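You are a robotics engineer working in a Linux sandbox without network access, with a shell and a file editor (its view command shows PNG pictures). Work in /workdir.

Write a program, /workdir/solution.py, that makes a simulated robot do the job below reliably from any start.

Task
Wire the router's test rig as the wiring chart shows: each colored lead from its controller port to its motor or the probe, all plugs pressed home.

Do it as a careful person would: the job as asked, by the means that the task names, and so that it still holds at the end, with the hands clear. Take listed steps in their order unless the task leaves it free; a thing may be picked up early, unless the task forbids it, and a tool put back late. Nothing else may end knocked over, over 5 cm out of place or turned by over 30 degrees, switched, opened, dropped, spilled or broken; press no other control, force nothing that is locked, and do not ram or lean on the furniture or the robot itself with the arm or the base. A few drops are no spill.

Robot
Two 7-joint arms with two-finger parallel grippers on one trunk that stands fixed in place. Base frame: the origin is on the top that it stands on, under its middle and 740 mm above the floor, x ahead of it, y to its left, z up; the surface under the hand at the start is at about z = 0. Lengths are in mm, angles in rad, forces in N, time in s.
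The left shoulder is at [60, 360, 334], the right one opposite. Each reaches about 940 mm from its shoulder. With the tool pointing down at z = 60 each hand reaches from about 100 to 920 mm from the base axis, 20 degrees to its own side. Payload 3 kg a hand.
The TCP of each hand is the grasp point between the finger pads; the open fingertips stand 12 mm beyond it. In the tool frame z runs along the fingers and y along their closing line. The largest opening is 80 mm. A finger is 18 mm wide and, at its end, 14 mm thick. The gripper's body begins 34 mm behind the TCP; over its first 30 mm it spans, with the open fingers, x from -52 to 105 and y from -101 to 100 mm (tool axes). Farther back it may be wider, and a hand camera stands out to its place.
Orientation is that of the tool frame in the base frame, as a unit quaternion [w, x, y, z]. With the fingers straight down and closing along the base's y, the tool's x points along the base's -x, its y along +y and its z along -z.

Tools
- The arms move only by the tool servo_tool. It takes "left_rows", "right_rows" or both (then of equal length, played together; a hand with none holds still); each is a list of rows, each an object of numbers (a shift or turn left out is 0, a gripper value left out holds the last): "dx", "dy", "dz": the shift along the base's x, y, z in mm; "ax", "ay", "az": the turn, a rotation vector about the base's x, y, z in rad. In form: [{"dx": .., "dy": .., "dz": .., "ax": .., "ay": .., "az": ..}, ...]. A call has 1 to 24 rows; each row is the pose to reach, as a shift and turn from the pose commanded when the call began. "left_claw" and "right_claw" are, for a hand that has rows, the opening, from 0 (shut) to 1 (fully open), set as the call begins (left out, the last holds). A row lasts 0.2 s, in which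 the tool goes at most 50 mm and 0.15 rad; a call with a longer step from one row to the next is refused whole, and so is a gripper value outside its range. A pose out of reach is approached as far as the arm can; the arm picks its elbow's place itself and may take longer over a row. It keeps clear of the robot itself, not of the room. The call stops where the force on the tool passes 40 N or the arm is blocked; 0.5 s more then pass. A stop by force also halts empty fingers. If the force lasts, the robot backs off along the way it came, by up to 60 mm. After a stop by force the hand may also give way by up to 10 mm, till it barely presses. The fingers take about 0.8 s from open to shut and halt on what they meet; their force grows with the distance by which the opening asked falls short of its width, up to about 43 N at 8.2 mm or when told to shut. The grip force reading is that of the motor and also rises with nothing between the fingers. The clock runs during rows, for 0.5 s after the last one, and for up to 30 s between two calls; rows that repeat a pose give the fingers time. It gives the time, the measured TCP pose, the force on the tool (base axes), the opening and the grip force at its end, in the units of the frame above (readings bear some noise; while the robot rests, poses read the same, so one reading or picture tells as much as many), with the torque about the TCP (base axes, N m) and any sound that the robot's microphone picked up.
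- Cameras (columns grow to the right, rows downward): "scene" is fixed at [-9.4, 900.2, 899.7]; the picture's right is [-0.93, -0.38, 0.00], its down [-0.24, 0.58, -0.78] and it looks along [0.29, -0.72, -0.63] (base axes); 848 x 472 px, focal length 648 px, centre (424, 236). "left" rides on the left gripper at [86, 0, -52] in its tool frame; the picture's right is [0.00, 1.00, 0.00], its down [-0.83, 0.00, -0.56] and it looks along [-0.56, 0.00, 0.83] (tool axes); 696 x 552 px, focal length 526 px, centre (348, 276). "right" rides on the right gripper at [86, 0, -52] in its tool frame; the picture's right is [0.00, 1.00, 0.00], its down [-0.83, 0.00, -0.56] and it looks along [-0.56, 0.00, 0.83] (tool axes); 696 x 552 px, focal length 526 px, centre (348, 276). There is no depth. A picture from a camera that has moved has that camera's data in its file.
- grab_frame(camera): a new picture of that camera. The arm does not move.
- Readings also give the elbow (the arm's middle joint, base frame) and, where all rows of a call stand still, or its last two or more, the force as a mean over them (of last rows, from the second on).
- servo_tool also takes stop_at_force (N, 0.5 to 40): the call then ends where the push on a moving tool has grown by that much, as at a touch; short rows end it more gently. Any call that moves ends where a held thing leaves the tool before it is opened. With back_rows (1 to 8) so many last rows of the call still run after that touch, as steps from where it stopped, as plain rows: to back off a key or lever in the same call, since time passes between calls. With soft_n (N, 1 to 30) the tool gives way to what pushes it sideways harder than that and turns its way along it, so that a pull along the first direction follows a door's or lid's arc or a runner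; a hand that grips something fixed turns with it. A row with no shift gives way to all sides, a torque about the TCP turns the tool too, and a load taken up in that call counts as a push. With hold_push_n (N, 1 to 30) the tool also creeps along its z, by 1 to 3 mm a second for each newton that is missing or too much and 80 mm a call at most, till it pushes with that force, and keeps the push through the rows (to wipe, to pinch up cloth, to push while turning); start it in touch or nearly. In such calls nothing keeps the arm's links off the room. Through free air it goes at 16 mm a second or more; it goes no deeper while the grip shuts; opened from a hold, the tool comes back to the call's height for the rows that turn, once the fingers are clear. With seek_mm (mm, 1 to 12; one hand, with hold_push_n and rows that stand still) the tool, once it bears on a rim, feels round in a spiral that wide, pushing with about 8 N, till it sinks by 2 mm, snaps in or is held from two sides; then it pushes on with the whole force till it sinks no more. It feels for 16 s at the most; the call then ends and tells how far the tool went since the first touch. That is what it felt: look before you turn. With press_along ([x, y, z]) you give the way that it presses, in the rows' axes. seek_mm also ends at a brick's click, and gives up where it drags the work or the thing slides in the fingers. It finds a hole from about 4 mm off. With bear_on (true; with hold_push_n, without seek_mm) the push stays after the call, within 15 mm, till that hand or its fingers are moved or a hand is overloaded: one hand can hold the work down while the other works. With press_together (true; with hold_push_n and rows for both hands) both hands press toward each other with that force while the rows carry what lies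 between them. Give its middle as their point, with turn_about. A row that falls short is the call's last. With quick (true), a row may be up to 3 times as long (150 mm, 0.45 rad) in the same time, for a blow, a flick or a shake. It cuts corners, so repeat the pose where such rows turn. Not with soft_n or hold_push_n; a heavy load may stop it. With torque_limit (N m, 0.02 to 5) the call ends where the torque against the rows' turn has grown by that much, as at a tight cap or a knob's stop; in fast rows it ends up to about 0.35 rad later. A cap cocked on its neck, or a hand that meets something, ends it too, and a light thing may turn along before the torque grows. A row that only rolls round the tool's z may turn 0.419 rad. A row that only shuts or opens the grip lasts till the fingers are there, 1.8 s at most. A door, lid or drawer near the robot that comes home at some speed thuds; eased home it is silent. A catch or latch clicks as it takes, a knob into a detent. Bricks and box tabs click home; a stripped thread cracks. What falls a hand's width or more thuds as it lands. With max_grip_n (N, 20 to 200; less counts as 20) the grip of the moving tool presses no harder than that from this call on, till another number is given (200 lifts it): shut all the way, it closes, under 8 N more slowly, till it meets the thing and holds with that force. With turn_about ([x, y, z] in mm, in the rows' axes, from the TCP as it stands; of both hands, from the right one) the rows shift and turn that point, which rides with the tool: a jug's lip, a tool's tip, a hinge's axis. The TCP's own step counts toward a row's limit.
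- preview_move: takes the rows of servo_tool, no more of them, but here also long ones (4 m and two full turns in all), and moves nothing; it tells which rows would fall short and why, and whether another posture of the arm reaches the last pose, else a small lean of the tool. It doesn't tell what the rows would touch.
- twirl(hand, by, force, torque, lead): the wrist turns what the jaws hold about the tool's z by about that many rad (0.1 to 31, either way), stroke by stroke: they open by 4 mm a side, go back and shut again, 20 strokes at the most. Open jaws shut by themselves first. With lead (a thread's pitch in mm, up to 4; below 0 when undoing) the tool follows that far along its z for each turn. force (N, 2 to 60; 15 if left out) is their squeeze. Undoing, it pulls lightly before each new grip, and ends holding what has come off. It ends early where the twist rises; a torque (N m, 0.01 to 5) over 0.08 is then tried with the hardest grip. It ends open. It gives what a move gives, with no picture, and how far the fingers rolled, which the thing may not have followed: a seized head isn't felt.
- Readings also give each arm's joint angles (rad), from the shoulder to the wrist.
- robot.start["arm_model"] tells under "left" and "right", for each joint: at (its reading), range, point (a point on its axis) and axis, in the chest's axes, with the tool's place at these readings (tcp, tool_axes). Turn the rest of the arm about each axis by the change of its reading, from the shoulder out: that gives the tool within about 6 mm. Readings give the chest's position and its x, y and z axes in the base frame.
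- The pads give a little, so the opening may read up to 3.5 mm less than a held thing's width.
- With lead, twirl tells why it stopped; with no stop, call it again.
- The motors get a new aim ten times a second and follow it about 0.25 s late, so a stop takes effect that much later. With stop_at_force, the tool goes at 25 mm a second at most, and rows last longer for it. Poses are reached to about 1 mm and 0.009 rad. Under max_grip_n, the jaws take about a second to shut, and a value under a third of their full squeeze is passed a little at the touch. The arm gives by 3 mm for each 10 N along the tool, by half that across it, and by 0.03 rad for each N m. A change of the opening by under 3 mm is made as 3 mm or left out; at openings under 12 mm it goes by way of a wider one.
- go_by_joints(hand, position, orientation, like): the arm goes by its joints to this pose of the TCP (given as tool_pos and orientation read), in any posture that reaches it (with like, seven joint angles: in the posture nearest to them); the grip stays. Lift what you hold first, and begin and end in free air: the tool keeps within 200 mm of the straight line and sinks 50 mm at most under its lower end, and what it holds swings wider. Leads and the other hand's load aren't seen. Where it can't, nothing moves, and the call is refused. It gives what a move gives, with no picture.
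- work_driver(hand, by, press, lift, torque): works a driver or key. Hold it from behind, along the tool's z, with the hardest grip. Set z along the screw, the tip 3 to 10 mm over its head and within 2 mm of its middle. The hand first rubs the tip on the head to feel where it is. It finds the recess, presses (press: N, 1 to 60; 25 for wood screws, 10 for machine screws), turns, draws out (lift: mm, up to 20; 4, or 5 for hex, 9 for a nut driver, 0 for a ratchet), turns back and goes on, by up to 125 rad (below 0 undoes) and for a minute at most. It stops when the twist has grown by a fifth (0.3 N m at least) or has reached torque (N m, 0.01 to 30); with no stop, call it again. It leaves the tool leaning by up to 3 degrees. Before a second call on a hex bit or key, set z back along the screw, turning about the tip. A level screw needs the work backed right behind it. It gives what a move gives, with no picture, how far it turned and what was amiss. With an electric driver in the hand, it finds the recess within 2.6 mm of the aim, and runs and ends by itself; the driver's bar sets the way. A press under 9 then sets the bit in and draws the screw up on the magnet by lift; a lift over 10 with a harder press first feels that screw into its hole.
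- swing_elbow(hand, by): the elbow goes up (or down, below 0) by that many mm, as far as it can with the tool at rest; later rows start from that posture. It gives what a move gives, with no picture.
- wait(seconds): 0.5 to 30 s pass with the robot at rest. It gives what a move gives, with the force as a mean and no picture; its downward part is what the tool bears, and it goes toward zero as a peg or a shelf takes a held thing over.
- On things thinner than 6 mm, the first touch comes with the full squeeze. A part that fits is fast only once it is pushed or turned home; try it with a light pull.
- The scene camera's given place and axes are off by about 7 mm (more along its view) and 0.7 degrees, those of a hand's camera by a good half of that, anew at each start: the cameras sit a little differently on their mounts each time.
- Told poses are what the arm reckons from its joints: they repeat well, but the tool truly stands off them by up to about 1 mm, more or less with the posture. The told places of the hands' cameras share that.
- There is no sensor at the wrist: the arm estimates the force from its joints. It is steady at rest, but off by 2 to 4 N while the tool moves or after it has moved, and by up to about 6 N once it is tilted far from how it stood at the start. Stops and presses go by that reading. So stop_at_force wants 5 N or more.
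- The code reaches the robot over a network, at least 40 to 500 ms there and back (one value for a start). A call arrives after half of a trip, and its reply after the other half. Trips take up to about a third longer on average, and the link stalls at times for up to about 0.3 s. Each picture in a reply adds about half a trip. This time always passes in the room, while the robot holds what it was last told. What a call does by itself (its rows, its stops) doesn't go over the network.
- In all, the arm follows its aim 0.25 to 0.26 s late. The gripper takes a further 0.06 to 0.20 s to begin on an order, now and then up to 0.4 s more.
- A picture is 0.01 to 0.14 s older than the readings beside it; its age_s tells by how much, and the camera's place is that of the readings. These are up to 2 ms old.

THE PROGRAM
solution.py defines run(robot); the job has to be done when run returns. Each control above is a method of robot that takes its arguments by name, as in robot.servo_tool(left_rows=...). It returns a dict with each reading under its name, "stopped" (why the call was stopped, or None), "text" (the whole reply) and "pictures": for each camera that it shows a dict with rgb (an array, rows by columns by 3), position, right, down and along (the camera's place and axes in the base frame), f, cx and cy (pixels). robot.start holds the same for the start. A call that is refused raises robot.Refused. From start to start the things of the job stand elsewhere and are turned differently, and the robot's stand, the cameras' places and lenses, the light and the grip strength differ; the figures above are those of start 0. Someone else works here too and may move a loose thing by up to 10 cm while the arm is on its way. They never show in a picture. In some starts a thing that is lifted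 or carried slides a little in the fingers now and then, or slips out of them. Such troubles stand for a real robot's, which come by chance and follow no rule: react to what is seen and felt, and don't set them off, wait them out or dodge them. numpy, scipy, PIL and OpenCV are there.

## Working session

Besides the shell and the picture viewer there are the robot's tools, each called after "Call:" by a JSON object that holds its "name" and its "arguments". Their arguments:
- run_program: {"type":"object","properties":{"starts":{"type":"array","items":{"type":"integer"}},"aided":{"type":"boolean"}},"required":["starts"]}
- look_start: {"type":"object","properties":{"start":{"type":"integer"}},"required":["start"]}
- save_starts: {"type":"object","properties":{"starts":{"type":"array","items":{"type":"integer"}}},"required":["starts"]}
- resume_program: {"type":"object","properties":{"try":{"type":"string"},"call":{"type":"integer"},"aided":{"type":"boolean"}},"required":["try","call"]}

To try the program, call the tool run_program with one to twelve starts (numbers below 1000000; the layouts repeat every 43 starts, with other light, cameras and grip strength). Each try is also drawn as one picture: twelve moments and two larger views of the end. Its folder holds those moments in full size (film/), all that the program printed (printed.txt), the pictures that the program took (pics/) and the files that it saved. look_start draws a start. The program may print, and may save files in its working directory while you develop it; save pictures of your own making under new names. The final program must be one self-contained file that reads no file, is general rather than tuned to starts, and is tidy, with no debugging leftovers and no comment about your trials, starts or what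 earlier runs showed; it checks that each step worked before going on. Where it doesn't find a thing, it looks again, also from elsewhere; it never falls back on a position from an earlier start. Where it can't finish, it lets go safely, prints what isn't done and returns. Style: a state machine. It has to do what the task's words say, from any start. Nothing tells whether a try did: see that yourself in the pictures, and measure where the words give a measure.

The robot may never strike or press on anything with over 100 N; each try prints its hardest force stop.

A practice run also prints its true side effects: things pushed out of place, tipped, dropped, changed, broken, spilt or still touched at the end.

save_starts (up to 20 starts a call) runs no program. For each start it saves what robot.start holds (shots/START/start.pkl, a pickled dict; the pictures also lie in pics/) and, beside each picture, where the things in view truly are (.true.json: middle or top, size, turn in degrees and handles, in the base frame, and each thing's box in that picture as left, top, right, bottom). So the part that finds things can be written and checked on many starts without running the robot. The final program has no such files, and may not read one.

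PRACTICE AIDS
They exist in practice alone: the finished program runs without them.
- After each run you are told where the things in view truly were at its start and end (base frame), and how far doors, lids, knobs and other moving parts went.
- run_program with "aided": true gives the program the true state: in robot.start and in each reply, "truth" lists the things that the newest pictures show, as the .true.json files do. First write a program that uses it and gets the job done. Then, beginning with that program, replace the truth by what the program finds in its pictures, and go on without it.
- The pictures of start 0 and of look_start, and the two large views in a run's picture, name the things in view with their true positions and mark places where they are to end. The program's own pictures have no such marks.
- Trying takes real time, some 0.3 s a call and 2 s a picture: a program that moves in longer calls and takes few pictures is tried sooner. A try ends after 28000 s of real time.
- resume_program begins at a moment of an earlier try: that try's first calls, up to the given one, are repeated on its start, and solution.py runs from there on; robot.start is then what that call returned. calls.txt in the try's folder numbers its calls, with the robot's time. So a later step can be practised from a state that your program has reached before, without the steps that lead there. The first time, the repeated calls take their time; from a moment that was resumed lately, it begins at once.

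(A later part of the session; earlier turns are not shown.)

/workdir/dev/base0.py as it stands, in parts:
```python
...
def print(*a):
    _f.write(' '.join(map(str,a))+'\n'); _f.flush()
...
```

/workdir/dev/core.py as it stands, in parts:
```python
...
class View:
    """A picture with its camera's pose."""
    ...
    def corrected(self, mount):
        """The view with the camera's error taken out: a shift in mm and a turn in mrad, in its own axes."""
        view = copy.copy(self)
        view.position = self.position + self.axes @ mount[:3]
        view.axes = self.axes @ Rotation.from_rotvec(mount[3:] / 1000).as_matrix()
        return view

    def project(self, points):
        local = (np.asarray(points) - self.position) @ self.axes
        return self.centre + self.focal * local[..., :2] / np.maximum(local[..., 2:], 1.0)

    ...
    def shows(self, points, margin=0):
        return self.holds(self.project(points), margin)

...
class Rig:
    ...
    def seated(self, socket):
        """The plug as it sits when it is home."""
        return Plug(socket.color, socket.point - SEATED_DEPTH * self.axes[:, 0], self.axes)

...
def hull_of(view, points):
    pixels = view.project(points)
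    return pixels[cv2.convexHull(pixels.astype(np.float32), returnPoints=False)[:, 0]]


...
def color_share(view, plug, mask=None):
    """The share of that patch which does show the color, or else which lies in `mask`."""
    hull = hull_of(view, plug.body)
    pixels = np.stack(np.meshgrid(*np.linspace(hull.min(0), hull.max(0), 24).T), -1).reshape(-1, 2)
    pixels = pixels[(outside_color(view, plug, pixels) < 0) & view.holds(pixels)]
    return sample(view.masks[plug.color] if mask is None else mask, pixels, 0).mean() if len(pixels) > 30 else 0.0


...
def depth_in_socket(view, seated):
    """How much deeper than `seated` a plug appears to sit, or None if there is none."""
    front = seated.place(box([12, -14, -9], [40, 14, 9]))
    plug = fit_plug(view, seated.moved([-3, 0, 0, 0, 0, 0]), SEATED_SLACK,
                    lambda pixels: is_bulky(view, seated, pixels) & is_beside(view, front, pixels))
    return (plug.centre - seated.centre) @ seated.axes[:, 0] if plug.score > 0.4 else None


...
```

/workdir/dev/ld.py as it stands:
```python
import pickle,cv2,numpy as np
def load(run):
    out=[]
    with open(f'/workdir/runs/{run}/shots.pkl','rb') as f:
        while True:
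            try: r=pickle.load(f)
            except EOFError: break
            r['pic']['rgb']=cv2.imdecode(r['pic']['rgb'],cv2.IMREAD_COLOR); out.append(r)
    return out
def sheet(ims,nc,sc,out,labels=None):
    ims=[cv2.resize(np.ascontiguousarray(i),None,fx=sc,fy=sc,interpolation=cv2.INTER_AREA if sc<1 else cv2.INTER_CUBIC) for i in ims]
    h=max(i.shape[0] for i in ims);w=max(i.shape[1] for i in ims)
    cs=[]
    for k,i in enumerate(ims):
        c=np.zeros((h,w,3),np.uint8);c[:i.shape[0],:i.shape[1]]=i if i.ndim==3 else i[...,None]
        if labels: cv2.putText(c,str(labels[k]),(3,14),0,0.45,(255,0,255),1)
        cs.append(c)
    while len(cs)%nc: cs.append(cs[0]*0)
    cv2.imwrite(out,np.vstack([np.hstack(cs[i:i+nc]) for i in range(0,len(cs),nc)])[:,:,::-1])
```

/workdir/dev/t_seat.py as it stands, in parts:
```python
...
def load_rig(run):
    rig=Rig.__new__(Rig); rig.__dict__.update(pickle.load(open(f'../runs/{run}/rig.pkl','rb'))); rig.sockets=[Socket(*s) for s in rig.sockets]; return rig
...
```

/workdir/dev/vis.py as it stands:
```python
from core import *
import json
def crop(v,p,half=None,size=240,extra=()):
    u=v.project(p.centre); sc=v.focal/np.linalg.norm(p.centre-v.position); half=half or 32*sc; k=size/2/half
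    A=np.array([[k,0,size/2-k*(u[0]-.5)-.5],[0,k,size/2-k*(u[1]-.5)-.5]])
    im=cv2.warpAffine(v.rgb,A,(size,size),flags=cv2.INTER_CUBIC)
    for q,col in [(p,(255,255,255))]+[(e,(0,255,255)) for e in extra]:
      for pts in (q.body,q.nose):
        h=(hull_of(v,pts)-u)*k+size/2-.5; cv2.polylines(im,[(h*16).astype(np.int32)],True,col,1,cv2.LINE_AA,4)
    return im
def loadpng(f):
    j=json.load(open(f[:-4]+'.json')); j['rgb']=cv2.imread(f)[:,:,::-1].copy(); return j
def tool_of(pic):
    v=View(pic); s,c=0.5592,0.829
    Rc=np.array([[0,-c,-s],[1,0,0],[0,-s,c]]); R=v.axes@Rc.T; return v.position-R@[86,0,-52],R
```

```bash
cd /workdir; cat dev/src/g_job.py
```

```text
# ---------------------------------------------------------------- the job

# Poses from which the rig is looked at: x, y, z, turn and lean, mirrored for the right hand.
RIG_VIEWS = [[(385, 180, 220, 0.0, 0.1), (430, 270, 135, 0.0, 0.1), (420, 230, 135, 0.7, 0.0),
              (420, 200, 135, -0.7, 0.0), (490, 230, 170, 0.0, -0.25), (430, 170, 200, -0.5, 0.0)],
             [(420, 400, 180, 0.0, 0.1), (430, 380, 135, 0.5, 0.0), (430, 340, 135, -0.5, 0.0)],
             [(400, 490, 220, 0.0, 0.1), (370, 300, 230, 0.0, 0.2), (370, 150, 260, 0.0, 0.2),
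              (440, 150, 150, 0.5, 0.0)]]
# Poses from which the table is searched, in the same form.
SEARCH_VIEWS = [(400, 170, 260, 0.0, 0.25), (410, 500, 300, 0.0, 0.25), (400, 300, 280, 0.0, 0.6)]
MOST_ROUNDS = 50


class State(Enum):
    LOCATE_RIG = auto()
    SURVEY = auto()
    SEARCH = auto()
    RESEAT = auto()
    PLAN = auto()
    INSPECT = auto()
    WITHDRAW = auto()
    GRASP = auto()
    CARRY = auto()
    MEASURE = auto()
    INSERT = auto()
    PRESS = auto()
    SET_DOWN = auto()
    DRAG = auto()
    HAUL = auto()
    RELEASE = auto()
    GIVE_UP = auto()
    DONE = auto()


AFTER_REFUSAL = {State.CARRY: State.SET_DOWN, State.MEASURE: State.SET_DOWN, State.INSERT: State.SET_DOWN,
                 State.INSPECT: State.RELEASE, State.GRASP: State.RELEASE, State.PRESS: State.RELEASE,
                 State.SET_DOWN: State.RELEASE, State.DRAG: State.RELEASE, State.HAUL: State.RELEASE,
                 State.GIVE_UP: State.DONE}


class Job:
    """The state machine. Each state is a method that returns the next state."""

    def __init__(self, robot):
        self.robot = robot
        self.arms = [Arm(robot, hand) for hand in HANDS]
        self.rig = self.planner = self.views = self.scene = None
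        self.chosen = self.socket = self.held = self.goal = None
        self.rounds = self.pushes = 0

    def step(self, state):
        try:
            return getattr(self, state.name.lower())()
        except self.robot.Refused as refusal:
            print(f"A call was refused in the state {state.name}: {refusal}")
            return AFTER_REFUSAL.get(state, State.GIVE_UP)

    @property
    def arm(self):
        return self.chosen.arm

    def failure(self, then=State.RELEASE):
        self.planner.tried.append(self.chosen)
        return then

    def move_both(self, x, y, z, heading, lean):
        return move_together(self.robot, [(arm, (np.array([x, y * arm.side, z], float),
                                                 tool_axes(heading * arm.side, lean))) for arm in self.arms])

    def go_home(self):
        """Bring both arms home, first the one that has worked."""
        return all([arm.go_home() for arm in sorted(self.arms, key=lambda arm: arm.is_at(arm.aside, 10, 0.1))])

    def make_room(self):
        """Take both arms aside, so that either can work on the other's half."""
        move_together(self.robot, [(arm, arm.aside) for arm in self.arms])

    def locate_rig(self):
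        self.move_both(420, 230, max(340, *(arm.position[2] for arm in self.arms)), np.pi, 0)
        rims = []
        for poses in RIG_VIEWS:
            for x, y, z, swing, lean in poses:
                self.move_both(x, y, z, np.pi + swing, -lean)
                rims += [rim for arm in self.arms for rim in find_rims(arm.hand, arm.look())]
            self.rig = Rig(rims) if len(rims) > 12 else None
            if self.rig and self.rig.complete:
                break
        else:
            self.rig = None
        self.move_both(430, 300, 330, np.pi / 2, 0)
        move_together(self.robot, [(arm, arm.home) for arm in self.arms])
        if not self.rig:
            return State.GIVE_UP
        for arm in self.arms:
            arm.rig = self.rig
        self.planner = Planner(self.arms, self.rig)
        return State.SURVEY

    def survey(self):
        """See from above which plugs are home and where the others lie."""
        if not self.go_home():
            return State.GIVE_UP
        self.views = [arm.look() for arm in self.arms]
        for socket in self.rig.sockets:
            if socket.filled:
                self.check(socket)
        self.scene = Scene(self.views, self.rig, FAR_SLACK)
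        self.socket = next((s for s in self.rig.sockets if s.filled and s.loose and s.reseats < 3), None)
        if self.socket:
            return State.RESEAT
        if all(socket.filled for socket in self.rig.sockets):
            return State.GIVE_UP if any(socket.loose for socket in self.rig.sockets) else State.DONE
        return State.SEARCH if self.scene.missing else State.PLAN

    def check(self, socket):
        """See whether the socket's plug has come out, wholly or by a little."""
        seated = self.rig.seated(socket)
        views = {arm.hand: view for arm, view in zip(self.arms, self.views) if view.shows(seated.body, 4).all()}
        depths = {hand: depth for hand, view in views.items() if (depth := depth_in_socket(view, seated)) is not None}
        if depths:
            socket.loose |= min([socket.depths.setdefault(hand, depth) - depth for hand, depth in depths.items()]) > 2
        else:
            socket.filled = max((color_share(view, seated) for view in views.values()), default=1.0) > 0.3

    def search(self):
        """Look from other places, for plugs that were not seen or for a place to take hold of."""
        missing = self.scene.missing
        for pose in SEARCH_VIEWS:
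            self.move_both(*pose)
            self.views += [arm.look() for arm in self.arms]
            self.scene = Scene(self.views, self.rig, FAR_SLACK)
            if missing and not self.scene.missing:
                break
        move_together(self.robot, [(arm, arm.home) for arm in self.arms])
        return State.PLAN if self.go_home() else State.GIVE_UP

    def reseat(self):
        """Go to a plug that sticks loosely in its socket, to take it and press it home."""
        seated = self.rig.seated(self.socket)
        grasps, _ = self.planner.inserting_grasps(seated.moved([-5, 0, 0, 0, 0, 0]), self.socket, np.zeros((0, 3)))
        self.socket.reseats += 1
        if not grasps:
            return State.SURVEY
        self.make_room()
        self.chosen = replace(min(grasps, key=lambda grasp: grasp.cost), plug=seated)
        above = raised(self.chosen.pose, CARRY_HEIGHT + 15)
        arrived = self.arm.travel([self.arm.gate(above), above], opening=self.chosen.opening)
        return State.GRASP if arrived else self.failure()

    def plan(self):
        """Choose the best grasp with which the arm can go all the way."""
        self.rounds += 1
        if self.rounds > MOST_ROUNDS:
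            return State.GIVE_UP
        self.make_room()
        for self.chosen, self.socket, goals in itertools.islice(self.planner.choices(self.scene), 40):
            if self.rehearse(goals):
                return State.INSPECT
        return State.SEARCH if len(self.views) == len(self.arms) else State.GIVE_UP

    def rehearse(self, goals):
        """Find a goal for the chosen grasp such that the arm can get to the one and on to the other."""
        grasp, arm, lookout = self.chosen, self.arm, self.planner.lookout(self.chosen)
        ways = ([*arm.route([arm.aim, arm.gate(lookout), lookout], least), grasp.lifted, grasp.pose] for least in SPANS)
        way = next(filter(arm.can_follow, ways), None)
        for _, self.goal in itertools.islice(goals, 0, 12, 4) if way else []:
            onward = [[]] if grasp.hold is Hold.CABLE else [
                arm.route([grasp.lifted, raised(self.goal, CARRY_HEIGHT)], least) for least in SPANS]
            if any(arm.can_follow([*way, *route, self.goal]) for route in onward):
                return True
        return False

    def inspect(self):
        """Look at the chosen place from close by, and settle the grasp on what lies there now."""
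        grasp, arm, lookout = self.chosen, self.arm, self.planner.lookout(self.chosen)
        if not arm.travel([arm.gate(lookout), lookout], opening=grasp.opening):
            return self.failure()
        self.scene.refine(arm.look(), grasp.pose[0])
        grasps = self.planner.like(self.scene, grasp, self.socket)
        if grasps:
            self.chosen = min(grasps, key=lambda g: g.cost)
            return State.GRASP
        is_there = any(np.linalg.norm(plug.centre - grasp.plug.centre) < 30 for plug in self.scene.of(grasp.plug.color))
        return State.WITHDRAW if is_there else self.failure()

    def withdraw(self):
        """The closer look speaks against the grasp: plan anew with what it showed."""
        return self.failure(State.PLAN) if self.arm.go_home() else State.GIVE_UP

    def grasp(self):
        grasp, arm = self.chosen, self.arm
        position, axes = grasp.pose
        if not (arm.move([raised(grasp.pose, arm.position[2])], stride=25)
                and arm.move([(position + 16 * UP, axes)], stride=5, stop_at_force=12)):
            return self.failure()
        arm.touch_down(grasp.pose)
        if arm.position[2] > position[2] + 4.5:
            return self.failure()
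        grasp.pose = arm.aim = arm.position, arm.axes
        arm.grip(0)
        self.socket.filled &= arm.width > 2 * CABLE
        if not self.holding():
            return self.failure()
        self.held, self.pushes = grasp.held, 0
        if self.planner.insertion(grasp, self.socket):
            return State.PRESS if self.socket.filled else State.CARRY
        self.planner.tried.append(grasp)
        if grasp.hold is not Hold.CABLE:
            return State.SET_DOWN
        return State.HAUL if self.planner.needs_hauling(grasp.plug) else State.DRAG

    def holding(self):
        less, more = {Hold.SIDES: (2.2, 2.2), Hold.ENDS: (2.2, 5.5), Hold.CABLE: (3.0, 2.0)}[self.chosen.hold]
        return -less < self.arm.width - self.chosen.width < more

    def before_socket(self, gap):
        """The tool's pose with the held plug's nose this far in front of its socket."""
        position, axes = tool_pose(self.held, self.rig.seated(self.socket))
        return position - (gap + NOSE_TIP - SEATED_DEPTH) * self.rig.axes[:, 0], axes

    def carry(self):
        arm = self.arm
        arrived = (arm.move([self.chosen.lifted], stride=30)
                   and arm.travel([raised(self.before_socket(25), CARRY_HEIGHT)], stride=30))
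        if not self.holding():
            return self.failure()
        return State.MEASURE if arrived else self.failure(State.SET_DOWN)

    def measure(self):
        """See whether the plug has slid in the fingers, and if so how it lies in them now."""
        arm = self.arm
        arm.move([self.before_socket(25)], stride=15)
        if not self.holding():
            return self.failure()
        view, expected = arm.look(), self.held.carried_to(arm.position, arm.axes)
        seen = fit_held(view, expected)
        near_end = [np.sign(self.held.axes[0, 0]) * BODY[0] / 2, 0, 0]
        shift = np.linalg.norm(seen.place(near_end) - expected.place(near_end))
        if seen.score < 0.5:
            if color_share(view, expected) < 0.7:
                return self.failure(State.SET_DOWN)
        elif self.pushes or shift > 3 or abs(seen.pitch - expected.pitch) > 0.09:
            self.held = seen.seen_from(arm.position, arm.axes)
        home = self.before_socket(SEATED_DEPTH - NOSE_TIP)
        has_room = self.rig.clearance(hand_points(home, arm.width)) > 0 and arm.ease(home) > -10
        return State.INSERT if has_room else State.SET_DOWN

    def nose_depth(self):
        return self.rig.local(self.arm.position + self.arm.axes @ self.held.place([NOSE_TIP, 0, 0]))[0]

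    def clicked(self):
        return "snap" in self.arm.reply.get("heard", "")

    def levelled(self):
        """The tool's pose turned about the socket so as to level a plug that has gone in at a slant."""
        drop = self.arm.position[2] - self.before_socket(0)[0][2]
        swing = turn(self.rig.axes[:, 1], np.clip(-drop / NOSE_TIP, -0.14, 0.14))
        return self.socket.point + swing @ (self.arm.aim[0] - self.socket.point), swing @ self.arm.aim[1]

    def insert(self):
        """Feel the nose into the socket and push."""
        arm = self.arm
        arm.move([self.before_socket(8)], stride=20)
        arm.aim = arm.position, arm.axes
        arm.move([self.before_socket(1)], stride=2.5, stop_at_force=9)
        arm.servo([arm.aim] * 2, hold_push_n=24, seek_mm=5, press_along=self.rig.axes[:, 0].tolist())
        return State.PRESS

    def press(self):
        """Press on till the plug has clicked or stands a light pull; else back off for another try."""
        arm, socket, inward = self.arm, self.socket, self.rig.axes[:, 0]
        self.pushes += 1
        if not self.clicked() and self.nose_depth() > 0.5 and self.holding():
            arm.servo([self.levelled()] * 6, hold_push_n=20, press_along=inward.tolist())
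        if not self.clicked() and 0.5 < self.nose_depth() < HOME_DEPTH and self.holding():
            arm.servo([arm.aim] * 2, hold_push_n=30, seek_mm=3, press_along=inward.tolist())
        socket.filled, socket.loose = self.clicked() or self.stands_pull(), False
        socket.depths.clear()
        if socket.filled:
            return State.RELEASE
        arm.aim = arm.position, arm.axes
        arm.shift(-(self.nose_depth() + 20) * inward, stride=8)
        if not self.holding():
            socket.filled = socket.loose = True
            return self.failure()
        return State.MEASURE if self.pushes < 2 else self.failure(State.SET_DOWN)

    def stands_pull(self):
        """Whether the plug is deep in and stays there under a light pull. If so, it is pushed home again."""
        arm, inward = self.arm, self.rig.axes[:, 0]
        if self.nose_depth() > HOME_DEPTH:
            arm.shift(-4 * inward, stride=1, stop_at_force=8)
        if self.nose_depth() <= HOME_DEPTH or not self.holding():
            return False
        arm.servo([arm.aim] * 4, hold_push_n=18, press_along=inward.tolist())
        return True

    def set_down(self):
        arm = self.arm
        if self.rig.local(arm.position)[0] > -70 and arm.position[2] > 40:
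            arm.shift(-35 * self.rig.axes[:, 0], stride=15)
        arm.move([raised(arm.aim, CARRY_HEIGHT - 10)], stride=25)
        poses = itertools.islice(self.planner.resting_poses(self.scene, self.chosen, self.held, self.socket), 0, 24, 3)
        pose = next((p for _, p in poses if arm.can_follow([raised(p, CARRY_HEIGHT - 10), p])), self.chosen.pose)
        if self.holding() and arm.travel([raised(pose, CARRY_HEIGHT - 10)], stride=25):
            arm.move([(pose[0] + 10 * UP, pose[1])], stride=20)
        if self.holding():
            arm.touch_down((np.array([*arm.position[:2], pose[0][2]]), arm.axes))
        return State.RELEASE

    def drag(self):
        """Draw the cable along, just above the table, and slacken it at the end."""
        arm = self.arm
        arm.move([raised(arm.aim, 40), raised((self.goal[0], arm.axes), 40)], stride=5, stop_at_force=8)
        arm.aim = arm.position, arm.axes
        slacken = 15 * unit((self.chosen.pose[0] - arm.position) * [1, 1, 0] + 1e-6)
        arm.shift(slacken + (self.goal[0][2] - arm.position[2]) * UP, stride=5, stop_at_force=8)
        return State.RELEASE

    def haul(self):
        """Lift the lead till its far plug hangs free, and lay it out in front of the rig on the way back."""
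        arm = self.arm
        start, axes = self.chosen.pose
        arm.move([raised(arm.aim, 150), (self.goal[0], axes)], stride=5, stop_at_force=12)
        arm.aim = arm.position, arm.axes
        arm.move([raised((start, axes), 70)], stride=15)
        arm.move([raised((start, axes), 20)], stride=5, stop_at_force=8)
        return State.RELEASE

    def release(self):
        arm = self.arm
        if arm.width < self.chosen.opening - 3:
            arm.aim = arm.position, arm.axes
            arm.grip(self.chosen.opening)
        if self.socket.filled:
            arm.shift(25 * UP - 20 * self.rig.axes[:, 0], stride=11)
        return State.SURVEY

    def give_up(self):
        if not self.rig:
            print("Not done: the rig's sockets were not all found, so no lead is plugged in.")
            return State.DONE
        self.go_home()
        for socket in self.rig.sockets:
            if not socket.filled:
                print(f"Not done: the {socket.color} lead is not plugged into {socket.name}.")
            elif socket.loose:
                print(f"Not done: the {socket.color} plug may not be home in {socket.name}.")
        return State.DONE


def run(robot):
    job, state = Job(robot), State.LOCATE_RIG
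    while state is not State.DONE:
        state = job.step(state)
```

```bash
cd /workdir; cat dev/devlog.py dev/tail_log.py dev/t6.py dev/t_seat2.py dev/t_seat.py dev/t_plan.py dev/x5.py dev/exp.sh dev/build.sh dev/top.py dev/lg.py; ls runs | tail -60 | tr '\n' ' '
```

```text
# ---- dev logging
import pickle as _pk, time as _time, builtins as _bi
np.set_printoptions(precision=2, suppress=True, linewidth=170)
_LOG = open('log.txt', 'w'); _SHOTS = []; _T0 = _time.time()
def log(*a):
    _LOG.write(' '.join(map(str, a)) + '\n'); _LOG.flush()
class Spy:
    def __init__(s, r): s.r = r; s.start = r.start; s.Refused = r.Refused; s.n = 0; s.last = r.start; s.truth = None; s.tag = ''
    def __getattr__(s, name):
        def f(**kw):
            s.n += 1
            try: r = getattr(s.r, name)(**kw)
            except s.Refused as e:
                log('   #%d %s REFUSED %s' % (s.n, name, e)); raise
            if name == 'grab_frame':
                s.truth = r.get('truth'); c = kw['camera']
                p = dict(r['pictures'][c]); p['rgb'] = cv2.imencode('.png', np.asarray(p['rgb']))[1]
                rec = dict(n=s.n, cam=c, pic=p, truth=s.truth, tag=s.tag, state={k: v for k, v in s.last.items() if k.startswith(c + '_')})
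                with open('shots.pkl', 'ab') as fh: _pk.dump(rec, fh)
                log('   #%d pic %s' % (s.n, c))
            elif name == 'preview_move': 'fall short' in r['text'] and log('   #%d preview' % s.n, r['text'][:170])
            else:
                s.last = r
                ex = {k: v for k, v in r.items() if k not in ('t', 'chest position', 'chest axes', 'pictures', 'text', 'stopped', 'truth') and not k.startswith(('stops so', 'left_', 'right_', 'left joints', 'right joints', 'stopped in'))}
                for h in ('left', 'right'):
                    if h + '_rows' in kw or kw.get('hand') == h:
                        log('   #%d %s t=%s %s n=%d' % (s.n, name[:5], r['t'], h[0], len(kw.get(h + '_rows', []))), r[h + '_tool_pos'], 'F', r[h + '_contact_force'], 'w', r[h + '_grip_width'], 'j', np.round(r[h + '_joint angles'], 1).tolist(), {k: v for k, v in kw.items() if k in ('hold_push_n', 'seek_mm', 'stop_at_force')} or '', (r['stopped'] or '')[:110], ex or '')
            return r
        return f
MOST_ROUNDS = 34
def _pl(p): return '%s(%.1f,%.1f,%.1f h%.0f p%.2f r%.2f s%.2f%s)' % (p.color[0], *p.centre, np.degrees(p.heading), p.pitch, np.arctan2(p.axes[2, 1], p.axes[2, 2]), p.score, ' cov' * int(p.covered) + ' EDGE' * int(p.on_edge))
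def _ps(p): return '%s(%d,%d h%.0f s%.1f%s)' % (p.color[0], *p.centre[:2], np.degrees(p.heading), p.score, ' cov' * int(p.covered) + ' EDGE' * int(p.on_edge))
def _truth(robot, color=None):
    return ' '.join('%s(%d,%d,%d h%d t%d)' % (t['name'][0], *t['centre'], (t['yaw'] + 270) % 360 - 180, t['tilt']) for t in robot.truth or [] if t['name'].endswith('plug') and (color is None or t['name'].startswith(color)))
def run(robot):
    robot = Spy(robot); drive(robot, Job(robot), State.LOCATE_RIG)
def drive(robot, job, state):
    import traceback
    trail = ['']; fail = job.failure
    def failure(*a):
        log('  FAILED in', state.name); trail[-1] += '!%s@%d' % (state.name[:4], robot.n); return fail(*a)
    job.failure = failure
    try:
        while state is not State.DONE:
            log('==', state.name, 'call', robot.n); robot.tag = state.name; t = _time.process_time()
            new = job.step(state); g = job.chosen
            if _time.process_time() - t > 4: log('  cpu %.1f' % (_time.process_time() - t))
            if state is State.LOCATE_RIG and job.rig: log('  rig', job.rig.mounts, job.rig.origin, job.rig.heading, [(s.label, s.on_controller, s.point.round(1).tolist()) for s in job.rig.sockets]); _pk.dump(job.rig.mounts, open('mounts.pkl', 'wb')); _pk.dump({k: v if k != 'sockets' else [(s.label, s.on_controller, s.point) for s in v] for k, v in job.rig.__dict__.items()}, open('rig.pkl', 'wb'))
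            if state in (State.SURVEY, State.SEARCH) and job.scene: log('  scene', *map(_ps, job.scene.plugs), job.scene.missing or '', 'filled', ''.join(str(int(s.filled)) for s in job.rig.sockets)); log('  truth', _truth(robot))
            if state is State.SEARCH: trail.append('?%s@%d' % (''.join(c[0] for c in job.scene.missing), robot.n))
            if state in (State.PLAN, State.INSPECT) and g and new is not State.GIVE_UP and new is not State.SEARCH: log('  grasp', g.hold.name, g.arm.hand, _pl(g.plug), g.pose[0], 'lean %.2f cost %.0f' % (g.lean, g.cost), '->', job.socket.name, _truth(robot, g.plug.color) if state is State.INSPECT else '')
            if new is State.INSPECT: trail.append(g.plug.color[0] + ('HAUL' if job.planner.needs_hauling(g.plug) else g.hold.name[0] if not g.roll else 'R%d' % g.roll) + 'b' * int(g.hold is Hold.SIDES and g.held.axes[0, 0] < 0) + 'x' * int(g.arm.side * g.pose[0][1] < 0) + 'e' * int(g.plug.on_edge and not g.roll))
            if state is State.RESEAT: trail.append('RESEAT@%d' % robot.n)
            if state is State.MEASURE and job.held:
                a = job.arm; log('  held', _pl(job.held.carried_to(a.position, a.axes)), 'in tool', job.held.centre, 'was', g.held.centre, _truth(robot, g.plug.color))
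            if state is State.PRESS: log('  depth %.1f' % job.nose_depth()); trail[-1] += '+' if job.socket.filled else '-@%d' % robot.n
            state = new
    except Exception:
        log(traceback.format_exc()); print(traceback.format_exc()[-600:])
    msg = ' '.join(trail) + ' | t=%s real %.0f' % (robot.last['t'], _time.time() - _T0)
    log('TRAIL', msg); print(msg)
from t_seat import *
run='029_start1'; rig=load_rig(run); R=[r for r in load(run) if r['tag']=='SURVEY']; ims=[];labs=[]
for r in R[-6:]:
    v=View(r['pic']).corrected(rig.mounts[r['cam']]); out=[]
    for s in rig.sockets:
        p=rig.seated(s)
        if s.on_controller and v.shows(p.body,4).all():
            d=depth_in_socket(v,p); out.append('%s d=%s c=%.2f'%(s.color,d if d is None else round(d,1),color_share(v,p)))
    print(r['n'],r['cam'],out)
    x=430 if r['cam']=='left' else 0
    ims.append(v.rgb[60:290,x:x+266].copy()); labs.append(str(r['n']))
sheet(ims,4,1.5,'g.png',labs)
from t_seat import *
for run in sorted(glob.glob('../runs/'+sys.argv[1])):
    run=run.split('/')[-1]; rig=load_rig(run); D={}
    for r in [r for r in load(run) if r['tag']=='SURVEY' and r['truth']]:
        v=View(r['pic']).corrected(rig.mounts[r['cam']])
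        for i,s in enumerate(rig.sockets):
            g=rig.seated(s)
            if not v.shows(g.body,4).all(): continue
            T=[t for t in r['truth'] if t['name'].endswith('plug') and np.linalg.norm(np.array(t['centre'])-g.centre)<9]
            if T:
                d=depth_in_socket(v,g); D.setdefault((i,r['cam'][0]),[]).append((r['n'],None if d is None else d-(T[0]['centre'][0]-458)))
    for k,d in sorted(D.items()):
        x=np.array([np.nan if b is None else b for a,b in d]); m=np.nanmedian(x)
        bad=[(a,None if b is None else round(b-m,1)) for a,b in d if b is None or abs(b-m)>1.2]
        if bad or abs(m)>1.5: print(run,k,len(d),'median %.1f'%m,bad)
from vis import *
from ld import *
import pickle,sys,glob,core
np.set_printoptions(precision=1,suppress=True,linewidth=160)
def load_rig(run):
    rig=Rig.__new__(Rig); rig.__dict__.update(pickle.load(open(f'../runs/{run}/rig.pkl','rb'))); rig.sockets=[Socket(*s) for s in rig.sockets]; return rig
if __name__=='__main__':
  ims=[]
  for run in sorted(glob.glob('../runs/'+sys.argv[1])):
    run=run.split('/')[-1]; rig=load_rig(run); D={}; E=[]
    for r in [r for r in load(run) if r['tag']=='SURVEY' and r['truth']]:
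        v=View(r['pic']).corrected(rig.mounts[r['cam']])
        for i,s in enumerate(rig.sockets):
            g=rig.seated(s)
            if not v.shows(g.body,4).all(): continue
            there=any(np.linalg.norm(np.array(t['centre'])-g.centre)<4 for t in r['truth'] if t['name'].endswith('plug'))
            f=fit_plug(v,g.moved([-3,0,0,0,0,0]),np.array([6,2,.3,.01,.02,.03]),g.place(box([12,-14,-9],[40,14,9])))
            if there: D.setdefault((i,r['cam'][0]),[]).append([*(f.centre-g.centre)[:2],f.score,color_share(v,g)])
            else: E.append((round(f.score,2),round(color_share(v,g),2),r['n'],i))
    print(run,'empty',sorted(E)[-2:])
    for k,d in sorted(D.items()): d=np.array(d); print('  ',k,len(d),'dx',d[:,0].min().round(1),d[:,0].max().round(1),'dy',d[:,1].mean().round(1),'score',d[:,2].min().round(2),'share',d[:,3].min().round(2))
"""t_plan.py RUN N [count]: plan offline on the survey pictures N, N+1"""
from t_seat import *
import time
class Rb: pass
def setup(run,n):
    R=[r for r in load(run) if r['n']>=n]; R=list(itertools.takewhile(lambda r:r['tag'] in('SURVEY','SEARCH'),itertools.dropwhile(lambda r:r['tag']!='SURVEY',R)))
    rb=Rb(); rb.start=pickle.load(open('../shots/0/start.pkl','rb')); arms=[Arm(rb,h) for h in HANDS]; rig=load_rig(run)
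    V=[View(r['pic']).corrected(rig.mounts[r['cam']]) for r in R]
    for a in arms: a.rig=rig
    for s in rig.sockets: s.filled=any(depth_in_socket(v,rig.seated(s)) is not None for v in V[:2] if v.shows(rig.seated(s).body,4).all())
    return Scene(V,rig,FAR_SLACK),Planner(arms,rig),V
def show(run,n,count):
    sc,P,V=setup(run,n); print(run,n,sc.missing,''.join(str(int(s.filled)) for s in P.rig.sockets)); t=time.time()
    for g,k,goals in itertools.islice(P.choices(sc),count):
        c,p=next(goals)
        print('  ',g.plug.color,g.plug.centre[:2].round(),'cov'*int(g.plug.covered),'edge'*g.plug.on_edge,k.label,'ctl'*k.on_controller,g.hold.name,g.roll or '',"back"*int(g.held.axes[0,0]<-.5),g.arm.hand,g.pose[0][:2].round(),round(g.cost),'->',p[0][:2].round(),round(c),'%.1fs'%(time.time()-t))
if __name__=='__main__':
    for a in sys.argv[2:]: show(a.split(':')[0],int(a.split(':')[1]),int(sys.argv[1]))
def run(robot):
    global MOST_ROUNDS
    MOST_ROUNDS = 1
    robot = Spy(robot); job = make_job(robot)
    drive(robot, job, State.SURVEY)
#!/bin/bash
# exp.sh RUN body.py : solution.py = core + logging + rig of RUN + body (defines exp(robot, job))
cd /workdir; cat dev/src/*.py > dev/core.py
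python3 - "$1" <<'P' > /tmp/embed.py
import pickle,sys,numpy as np
run=sys.argv[1]; r=pickle.load(open(f'/workdir/runs/{run}/rig.pkl','rb'))
s=pickle.load(open('/workdir/shots/0/start.pkl','rb'))
print('_RIG=',repr(pickle.dumps(r))); print('_MODEL=',repr(pickle.dumps(s['arm_model'])))
print('''
def make_job(robot):
    robot.start.setdefault('arm_model', _pk.loads(_MODEL))
    job = Job(robot); rig = Rig.__new__(Rig); rig.__dict__.update(_pk.loads(_RIG))
    rig.sockets = [Socket(*s) for s in rig.sockets]; job.rig = rig; job.planner = Planner(job.arms, rig)
    for a in job.arms: a.rig = rig
    return job
''')
P
cat dev/core.py dev/devlog.py dev/tail_log.py /tmp/embed.py dev/$2 > solution.py; python3 -m py_compile solution.py && echo built
#!/bin/bash
cd /workdir
cat dev/src/*.py > dev/core.py
if [ -n "$1" ]; then cat dev/core.py dev/devlog.py dev/tail_$1.py > solution.py; else cp dev/core.py solution.py; fi
python3 -m py_compile solution.py && echo built $(wc -l < solution.py)
"""top.py RUN:N ... : top-down mosaic of the survey pair at/after call N"""
from t_seat import *
def top(run,n,k=0.62):
    rig=load_rig(run); R=[r for r in load(run) if r['tag']=='SURVEY']; R=[r for r in R if r['n']>=n][:2] or R[-2:]
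    X,Y=np.meshgrid(np.arange(560,60,-1/k),np.arange(620,-620,-1/k),indexing='ij'); P=np.stack([X,Y,0*X+5],-1); out=np.zeros(X.shape+(3,),np.uint8)
    for r in R:
        v=View(r['pic']).corrected(rig.mounts[r['cam']]); u=v.project(P).astype(np.float32)-.5
        im=cv2.remap(v.rgb,u[...,0],u[...,1],cv2.INTER_LINEAR); im=np.clip(im*(190/np.percentile(v.rgb,70)),0,255).astype(np.uint8); m=(Y*HANDS[r['cam']]>=-30*HANDS[r['cam']]); out[m]=im[m]
    return out,f"{run} {R[0]['n']}"
if __name__=='__main__':
    T=[top(a.split(':')[0],int(a.split(':')[1])) for a in sys.argv[1:]]
    sheet([t[0] for t in T],2,1,'g.png',[t[1] for t in T])
#!/usr/bin/env python3
"""lg.py run from to [width]: log lines between call numbers, compact"""
import sys,re
run,a,b=sys.argv[1],int(sys.argv[2]),int(sys.argv[3]); w=int(sys.argv[4]) if len(sys.argv)>4 else 230; n=0
for l in open(f'/workdir/runs/{run}/log.txt'):
    m=re.match(r'\s+#(\d+)|== \w+ call (\d+)',l)
    if m: n=int(m.group(1) or m.group(2))
    if a<=n<=b and ' pic ' not in l:
        if len(sys.argv)<=5: l=re.sub(r' j \[[^\]]*\]','',l)
        l=l.replace('the force on the tool changed by as much as was asked','touch').replace('the commanded pose','cp').replace('servo ','').replace(', ',',')
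        if l.startswith('=='): print(l.split()[1],end=' '); continue
        print(l.strip()[:w*2 if l.startswith(('  scene','  truth')) else w])
024_start10 024_start11 024_start12 024_start13 024_start22 024_start3 024_start4 024_start5 024_start6 024_start7 024_start9 025_start10 025_start12 025_start14 025_start15 025_start16 025_start17 025_start18 025_start20 025_start21 025_start22 025_start23 025_start7 026_start10 026_start24 026_start25 026_start26 026_start27 026_start28 026_start29 026_start30 026_start31 026_start32 026_start33 026_start41 027_start41 028_start0 028_start19 028_start2 028_start34 028_start35 028_start36 028_start37 028_start38 028_start39 028_start40 028_start41 028_start8 029_start1 029_start19 029_start29 029_start3 029_start32 029_start33 029_start4 029_start41 029_start42 029_start5 029_start62 029_start84 
```

```bash
cd /workdir/dev; cp -r src src_029; cat > t8.py <<'E'
from t_seat import *
S=[];N=[]
for run in sorted(glob.glob('../runs/02[89]_*')):
    run=run.split('/')[-1]; rig=load_rig(run)
    R=[r for r in load(run) if r['tag']=='SURVEY' and r['truth']]
    for a,b in zip(R[::2],R[1::2]):
        V=[View(r['pic']).corrected(rig.mounts[r['cam']]) for r in (a,b)]
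        T=a['truth']+b['truth']
        for i,s in enumerate(rig.sockets):
            g=rig.seated(s)
            vs=[v for v in V if v.shows(g.body,4).all()]
            there=any(np.linalg.norm(np.array(t['centre'])-g.centre)<9 for t in T if t['name'].endswith('plug'))
            cs=[round(color_share(v,g),2) for v in vs]; ca=[round(color_share(v,g,v.any_color),2) for v in vs]
            if not there and max(cs,default=0)<.2: continue
            ds=[depth_in_socket(v,g) for v in vs]
            (S if there else N).append((run,a['n'],i,cs,ca,[d if d is None else round(d,1) for d in ds]))
pickle.dump((S,N),open('/tmp/seat.pkl','wb'))
print(len(S),len(N))
print('seated, lowest')
for x in sorted(S,key=lambda x:min(x[3],default=0))[:25]: print(x)
print('seated with None')
for x in [x for x in S if None in x[5]][:30]: print(x)
print('not seated')
for x in sorted(N,key=lambda x:-max(x[3]))[:30]: print(x)
E
time python3 t8.py 2>&1 | sed 's/np.float64//g'
```

```text
1763 22
seated, lowest
('029_start29', 481, 2, [(0.52)], [(0.52)], [None])
('029_start29', 481, 1, [(0.56)], [(0.56)], [None])
('029_start41', 449, 2, [(0.57), (0.85)], [(0.57), (0.85)], [(0.6), (0.2)])
('028_start19', 220, 4, [(0.61), (0.7)], [(0.8), (0.86)], [(2.5), (-5.4)])
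('028_start19', 246, 4, [(0.61), (0.72)], [(0.81), (0.89)], [(2.2), (-5.4)])
('028_start19', 264, 4, [(0.61), (0.69)], [(0.8), (0.84)], [(2.2), (-5.2)])
('029_start41', 399, 2, [(0.61), (0.82)], [(0.61), (0.82)], [(0.5), (0.0)])
('029_start41', 477, 2, [(0.62), (0.86)], [(0.62), (0.86)], [None, (-0.1)])
('028_start41', 447, 3, [(0.78), (0.64)], [(0.86), (0.82)], [(4.2), (0.7)])
('028_start41', 411, 3, [(0.78), (0.65)], [(0.85), (0.83)], [(3.7), (1.0)])
('029_start3', 353, 2, [(0.88), (0.66)], [(0.88), (0.66)], [(0.2), (-1.5)])
('028_start41', 205, 3, [(0.67), (0.84)], [(0.8), (0.9)], [None, (0.7)])
('028_start41', 274, 3, [(0.67), (0.75)], [(0.79), (0.88)], [(2.3), (0.8)])
('028_start41', 375, 3, [(0.67), (0.69)], [(0.79), (0.85)], [(2.4), (0.6)])
('029_start3', 114, 2, [(0.91), (0.67)], [(0.91), (0.67)], [(-0.1), (-1.6)])
('028_start41', 242, 3, [(0.68), (0.86)], [(0.79), (0.91)], [None, (0.7)])
('028_start41', 305, 3, [(0.68), (0.74)], [(0.8), (0.87)], [None, (0.4)])
('028_start41', 338, 3, [(0.68), (0.71)], [(0.81), (0.87)], [(2.3), (0.2)])
('028_start41', 375, 2, [(0.69), (0.92)], [(0.69), (0.92)], [(1.8), (-0.0)])
('029_start3', 141, 2, [(0.91), (0.69)], [(0.91), (0.69)], [(0.0), (-1.3)])
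('029_start3', 288, 2, [(0.9), (0.69)], [(0.9), (0.69)], [(0.2), (-1.4)])
('029_start3', 275, 2, [(0.91), (0.7)], [(0.91), (0.7)], [(0.7), (-1.1)])
('029_start29', 314, 1, [(0.71)], [(0.71)], [(-5.2)])
('029_start3', 249, 2, [(0.9), (0.71)], [(0.9), (0.71)], [(0.2), (-1.2)])
('029_start3', 301, 2, [(0.9), (0.71)], [(0.9), (0.71)], [(0.3), (-1.2)])
seated with None
('028_start41', 205, 3, [(0.67), (0.84)], [(0.8), (0.9)], [None, (0.7)])
('028_start41', 242, 3, [(0.68), (0.86)], [(0.79), (0.91)], [None, (0.7)])
('028_start41', 305, 3, [(0.68), (0.74)], [(0.8), (0.87)], [None, (0.4)])
('028_start41', 411, 2, [(0.8), (0.88)], [(0.8), (0.88)], [None, (0.4)])
('029_start29', 481, 1, [(0.56)], [(0.56)], [None])
('029_start29', 481, 2, [(0.52)], [(0.52)], [None])
('029_start41', 477, 2, [(0.62), (0.86)], [(0.62), (0.86)], [None, (-0.1)])
not seated
('028_start19', 291, 4, [(0.52), (0.0)], [(0.52), (0.0)], [None, None])
('028_start36', 326, 0, [(0.45)], [(0.45)], [None])
('028_start36', 354, 0, [(0.45)], [(0.45)], [None])
('029_start1', 897, 4, [(0.45), (0.0)], [(0.45), (0.55)], [None, None])
('029_start1', 860, 4, [(0.41), (0.27)], [(0.56), (0.36)], [None, None])
('029_start1', 897, 5, [(0.41), (0.0)], [(0.41), (0.0)], [None, None])
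('029_start32', 50, 0, [(0.38)], [(0.38)], [(-5.7)])
('029_start32', 22, 0, [(0.37)], [(0.37)], [(-6.1)])
('029_start1', 860, 5, [(0.35), (0.0)], [(0.4), (0.18)], [None, None])
('028_start19', 360, 3, [(0.34), (0.0)], [(0.34), (0.0)], [None, None])
('028_start19', 413, 3, [(0.33), (0.0)], [(0.33), (0.0)], [None, None])
('029_start32', 75, 0, [(0.33)], [(0.33)], [(-5.9)])
('028_start37', 317, 0, [(0.28)], [(0.28)], [None])
('028_start37', 404, 0, [(0.28)], [(0.28)], [None])
('028_start37', 183, 0, [(0.27)], [(0.27)], [None])
('028_start37', 210, 0, [(0.27)], [(0.27)], [None])
('028_start37', 236, 0, [(0.27)], [(0.27)], [None])
('028_start37', 289, 0, [(0.27)], [(0.27)], [None])
('028_start37', 348, 0, [(0.27)], [(0.27)], [None])
('028_start37', 263, 0, [(0.26)], [(0.26)], [None])
('028_start37', 377, 0, [(0.26)], [(0.26)], [None])
('028_start19', 324, 3, [(0.24), (0.0)], [(0.24), (0.0)], [None, None])
real	3m13.865s
user	3m6.037s
sys	0m9.601s
```

```bash
cd /workdir/dev; cat > t9.py <<'E'
from t_seat import *
L=[('029_start29',481,2),('029_start29',481,1),('029_start41',477,2),('028_start19',220,4),('028_start41',205,3),('028_start19',291,4),('028_start36',326,0),('029_start32',50,0),('029_start1',897,4),('028_start37',317,0)]
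ims=[];labs=[]
for run,n,i in L:
    rig=load_rig(run); g=rig.seated(rig.sockets[i])
    for r in [r for r in load(run) if r['tag']=='SURVEY' and r['n'] in (n,n+1)]:
        v=View(r['pic']).corrected(rig.mounts[r['cam']])
        if not v.shows(g.body,4).all(): continue
        c=v.project(g.centre).astype(int); im=np.pad(v.rgb,((50,50),(50,50),(0,0)))[c[1]:c[1]+100,c[0]:c[0]+100]
        im=cv2.resize(im,None,fx=2.5,fy=2.5,interpolation=cv2.INTER_CUBIC)
        h=((hull_of(v,g.body)-c+50)*2.5).astype(np.int32); cv2.polylines(im,[h],True,(255,0,255),1)
        ims.append(im); labs.append(f"{run[1:3]}_{run[9:]} {r['n']} {i}")
sheet(ims,5,1,'g.png',labs)
E
python3 t9.py
```

```text
(no output)
```

View /workdir/dev/g.png

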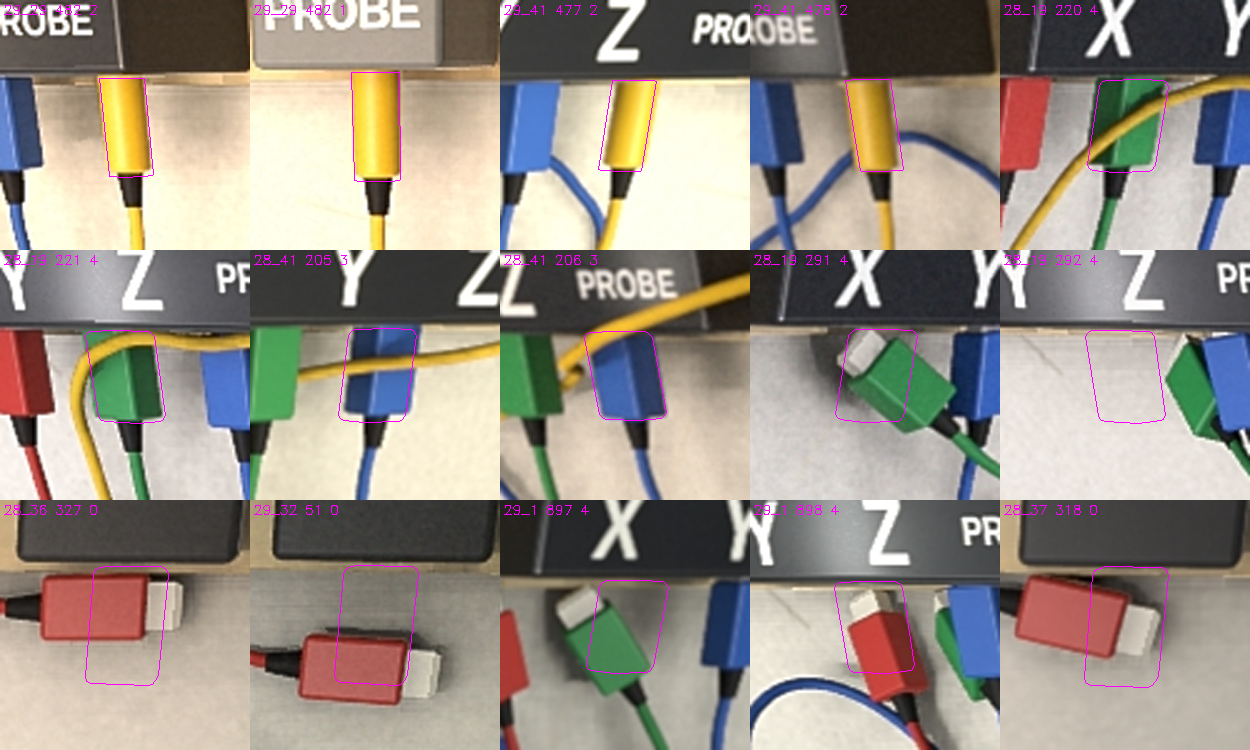

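```bash
cd /workdir/dev; cat t7.py; grep -m3 -A1 "scene" ../runs/029_start1/log.txt | cut -c1-330; grep -h TRAIL ../runs/02[89]_*/log.txt | cut -c1-260
```

```text
import re,glob,os
out=[]
for d in sorted(glob.glob('../runs/02[4-9]_start*')):
    n=0;first=None;seq=[]
    for l in open(d+'/log.txt'):
        m=re.match(r'== SURVEY call (\d+)',l)
        if m: n=int(m.group(1))
        if l.startswith('  truth'):
            e=[m for m in re.finditer(r'([rgb])\((\d+),(-?\d+),(\d+) h(-?\d+) t(\d+)\)',l) if int(m.group(4)) in (10,11) and int(m.group(2))<470]
            if e and n not in seq: seq.append(n); first=first or e[0].group(0)
    if seq: print(os.path.basename(d),seq[:12],first)
  scene r(375,-385 h-83 s1.0) b(391,350 h91 s0.9) b(403,-263 h-88 s0.9) g(304,-439 h-100 s0.9) g(415,159 h92 s0.8) y(320,356 h90 s0.7) y(297,-257 h-88 s0.7) r(336,225 h88 s0.6)  filled 00000000
  truth g(416,160,8 h93 t90) g(307,-440,8 h-99 t90) y(321,357,7 h88 t90) y(299,-258,7 h-92 t90) r(338,226,8 h91 t90) r(378,-386,8 h-82 t90) b(392,351,8 h91 t90) b(406,-265,8 h-89 t90)
--
  scene r(375,-385 h-83 s0.9) b(390,350 h91 s0.9) b(403,-263 h-88 s0.9) g(305,-440 h-99 s0.9) g(415,159 h92 s0.8) y(285,-402 h-43 s0.7) r(336,225 h89 s0.7)  filled 00100000
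  truth g(416,160,8 h93 t90) g(307,-441,8 h-98 t90) y(457,-108,45 h0 t93) y(286,-403,8 h-44 t90) r(338,226,8 h91 t90) r(378,-386,8 h-82 t90) b(392,351,8 h91 t90) b(406,-265,8 h-89 t90)
--
  scene r(379,-405 h-90 s0.9) b(391,350 h92 s0.9) b(403,-263 h-88 s0.9) g(305,-439 h-98 s0.9) g(415,160 h92 s0.8) y(285,-402 h-42 s0.8)  filled 00100100
  truth g(416,160,8 h93 t90) g(307,-441,8 h-98 t90) y(457,-108,45 h0 t93) y(286,-403,7 h-44 t90) r(458,48,46 h0 t89) r(382,-407,8 h-90 t90) b(392,351,8 h91 t90) b(406,-265,8 h-89 t90)
TRAIL  rS+ ySbx+ gSx+ ?@114 bE ?@144 bSbx+ ?@176 bE ?@204 bSx+ ?@235 rE ?@265 rS+ ?@295 gCx ?@324 gSx+ ?@356 yCx ySbx+ | t=715.8 real 1285
TRAIL  rSbx+ ?@55 bEx bSbx+ yE ySbx+ gSbx+ gSbx+ bS+ RESEAT@250+ yS+ rCx!WITH@301 rC ?r@335 gEx ?@368 gSx-@391!PRES@399-@399 ?@421 bCx ?@452 bC gE gEx gSx!WITH@534 gE gSb!WITH@567 gEx gC!GRAS@603 gEx gSx+ bSx+ rCx gSx+ rR-1x | t=1538.7 real 2831
TRAIL  rS+ ySbx+ bEx bSbx+ ySx+ bS+ gSbx+ gEx gSx+ rS+ | t=531.7 real 897
TRAIL  gSbx+ ySbx+ ySbx+ rEx rSbx+ ?@164 bEx bSbx+ rS+ bR1x bR-1x ?@304 bR-1 bR1 bSbx+ gCx gSx+ | t=731.9 real 1232
TRAIL  rE rS+ ySbx+ bEx!WITH@119 gCx gSbx+ bEx!WITH@179 gS+ bE bSx!CARR@244 bS+ ySbx+ rS+ bSe bS+ | t=688.5 real 1186
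TRAIL  rSbx!CARR@35 bE bSbx+ rSbx+ yE ySbx+ gE gSx+ ySbx+ bEx bSbx+ gSx+ rEx rS+ | t=711.5 real 1201
TRAIL  bE bSbx+ yEx ySbx+ rE rSbx+ yS+ gE gS+ bE gSx+ bR-1 bE bSx+ rEx RESEAT@436 RESEAT@438 RESEAT@440 rS+ | t=828.1 real 1348
TRAIL  ?@39 ySbx+ ?@74 rE ?@105 rS+ ?@139 bEx ?@172 bSbx+ ?@207 rS+ bSbx+ gSbx+ gSbx+ yE ?@349 yS+ | t=580.0 real 1068
TRAIL  rSbx+ ySbx+ bEx bSbx+ ySx+ bS+ gCx gSbx+ rE rS+ gCx gSx+ | t=568.0 real 986
TRAIL  rS+ gSbx+ ySbx+ ?@109 bEx bSbx+ ?@167 bS+ ?@197 rS+ ?@227 gCx gSx+ yCx ySbx+ | t=617.0 real 1062
TRAIL  ?r@42 rCx ?@79 rSx+ ?@110 gSbx+ ?y@148 bEx ?@178 bSbx+ ?y@216 rSx+ ?y@253 yE ?@279 gE ?@313 yS+ ?y@349 bE ?y@386 bS+ ?y@422 gS+ ?y@458 | t=834.5 real 1460
TRAIL  gSx+ rSbx+ bE!WITH@86 bSbx+ bEx!WITH@124 yE ySbx+ ySbx+ ?@214 bEx bSbx+ gCx gSx+ rE rS+ | t=727.0 real 1203
TRAIL  ySbx+ rSbx+ bEx bSbx+ rE gEx gSbx+ rS+ gSbx+ ySx+ bR-1 bR1x bR1x bR-1x bR1 bR-1x bR1x bSxe bSx!WITH@520 bR-1x bR1 bSbe bR-1x bSxe bSbe bSxe bR1 bSbe bEe bR-1x bR1x bCxe bC!WITH@871 bS+ | t=2184.8 real 4385
TRAIL  rSbx+ bEx bSbx+ gS+ bS+ yE ySbx+ gSx+ ySbx+ rE rS+ | t=559.5 real 1348
TRAIL  ?@27 bEx bSbx+ ?@84 rEx rSbx+ ?@143 gE gSx+ ?@203 yE ?@233 ySbx+ ?@265 rE rS+ RESEAT@319+ ?@338 yEx ?@370 bS+ ?@403 ySbx+ gCx gSx+ | t=897.0 real 1860
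TRAIL  rSbx+ gSbx+ yS+ ySx+ bEx bSbx+ rSbx+ bE bS+ gE!INSP@282 gE!INSP@295 gE!INSP@308 gE!INSP@321 gE!INSP@334 gE!INSP@347 gCx gCx gS+ | t=774.3 real 1724
TRAIL  ySbx+ rEx rSbx+ bEx gSbx+ gSx+ yCx!WITH@194 yCx RESEAT@224+ bEx bE bCx bSbx+ bEx ySx+ rE rS+ ?@451 bCx RESEAT@477+ bSx!WITH@502 bR1x bR-1 bSx+ | t=1109.3 real 2228
TRAIL  ySbx+ rEx rSbx+ bE gSbx+ gSbx+ bCx bSbx+ bEx bSx!WITH@277 bSbx+ yEx rS+ yE ySx+ | t=708.0 real 1617
TRAIL  ySbx+ rEx rS+ gCx gSbx+ bEx bSbx+ gE gSx+ bEx bSbx+ rE yCx ySx+ rE rS+ | t=810.2 real 1753
TRAIL  ?r@42 gSbx+ ?r@80 bEx ?r@116 bSbx+ ?r@155 gE ?r@192 yS+ ?r@229 rHAULx ?@269 rSbx+ ?@304 rSx+ ?@338 yE ?@371 ySbx+ gE bEx bSbx+ gS+ | t=969.1 real 2175
TRAIL  gSbx+ rEx rSbx+ yEx ySbx+ bE bSbx+ gE gSx+ yS+ bE bEx!WITH@337 bR-1 bSbx+ rS+ | t=804.3 real 1824
TRAIL  bSbx+ rEx rS+ gE rSbx+ gS+ yE ySbx+ bEx gSx+ bSbx+ ySbx+ | t=674.0 real 1525
TRAIL  rSbx+ bEx bSbx+ gS+ bS+ yE ySbx+ gSx!INSP@218 gSx!INSP@230 gEx gSbx+ yCx yCx!GRAS@325 yCx!GRAS@344 yC!GRAS@363 yCx!GRAS@383 yCx RESEAT@417+ rSx+ yCx!GRAS@471 yCx!GRAS@490 yCx!GRAS@509 yC!GRAS@528 yCx!GRAS@549 yCx!WITH@568 yCx!GRAS@579 yC!GRAS@598 yC!GRA
TRAIL  ?r@42 gSbx+ ?r@80 bEx ?r@116 bSbx+ ?r@155 gE ?r@192 yS+ ?r@228 rHAULx ?@268 rSbx+ ?@304 rSx+ ?@338 yE ?@369 ySbx+ bEx bSbx+ gE ?@485 gS+ | t=931.0 real 2066
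```

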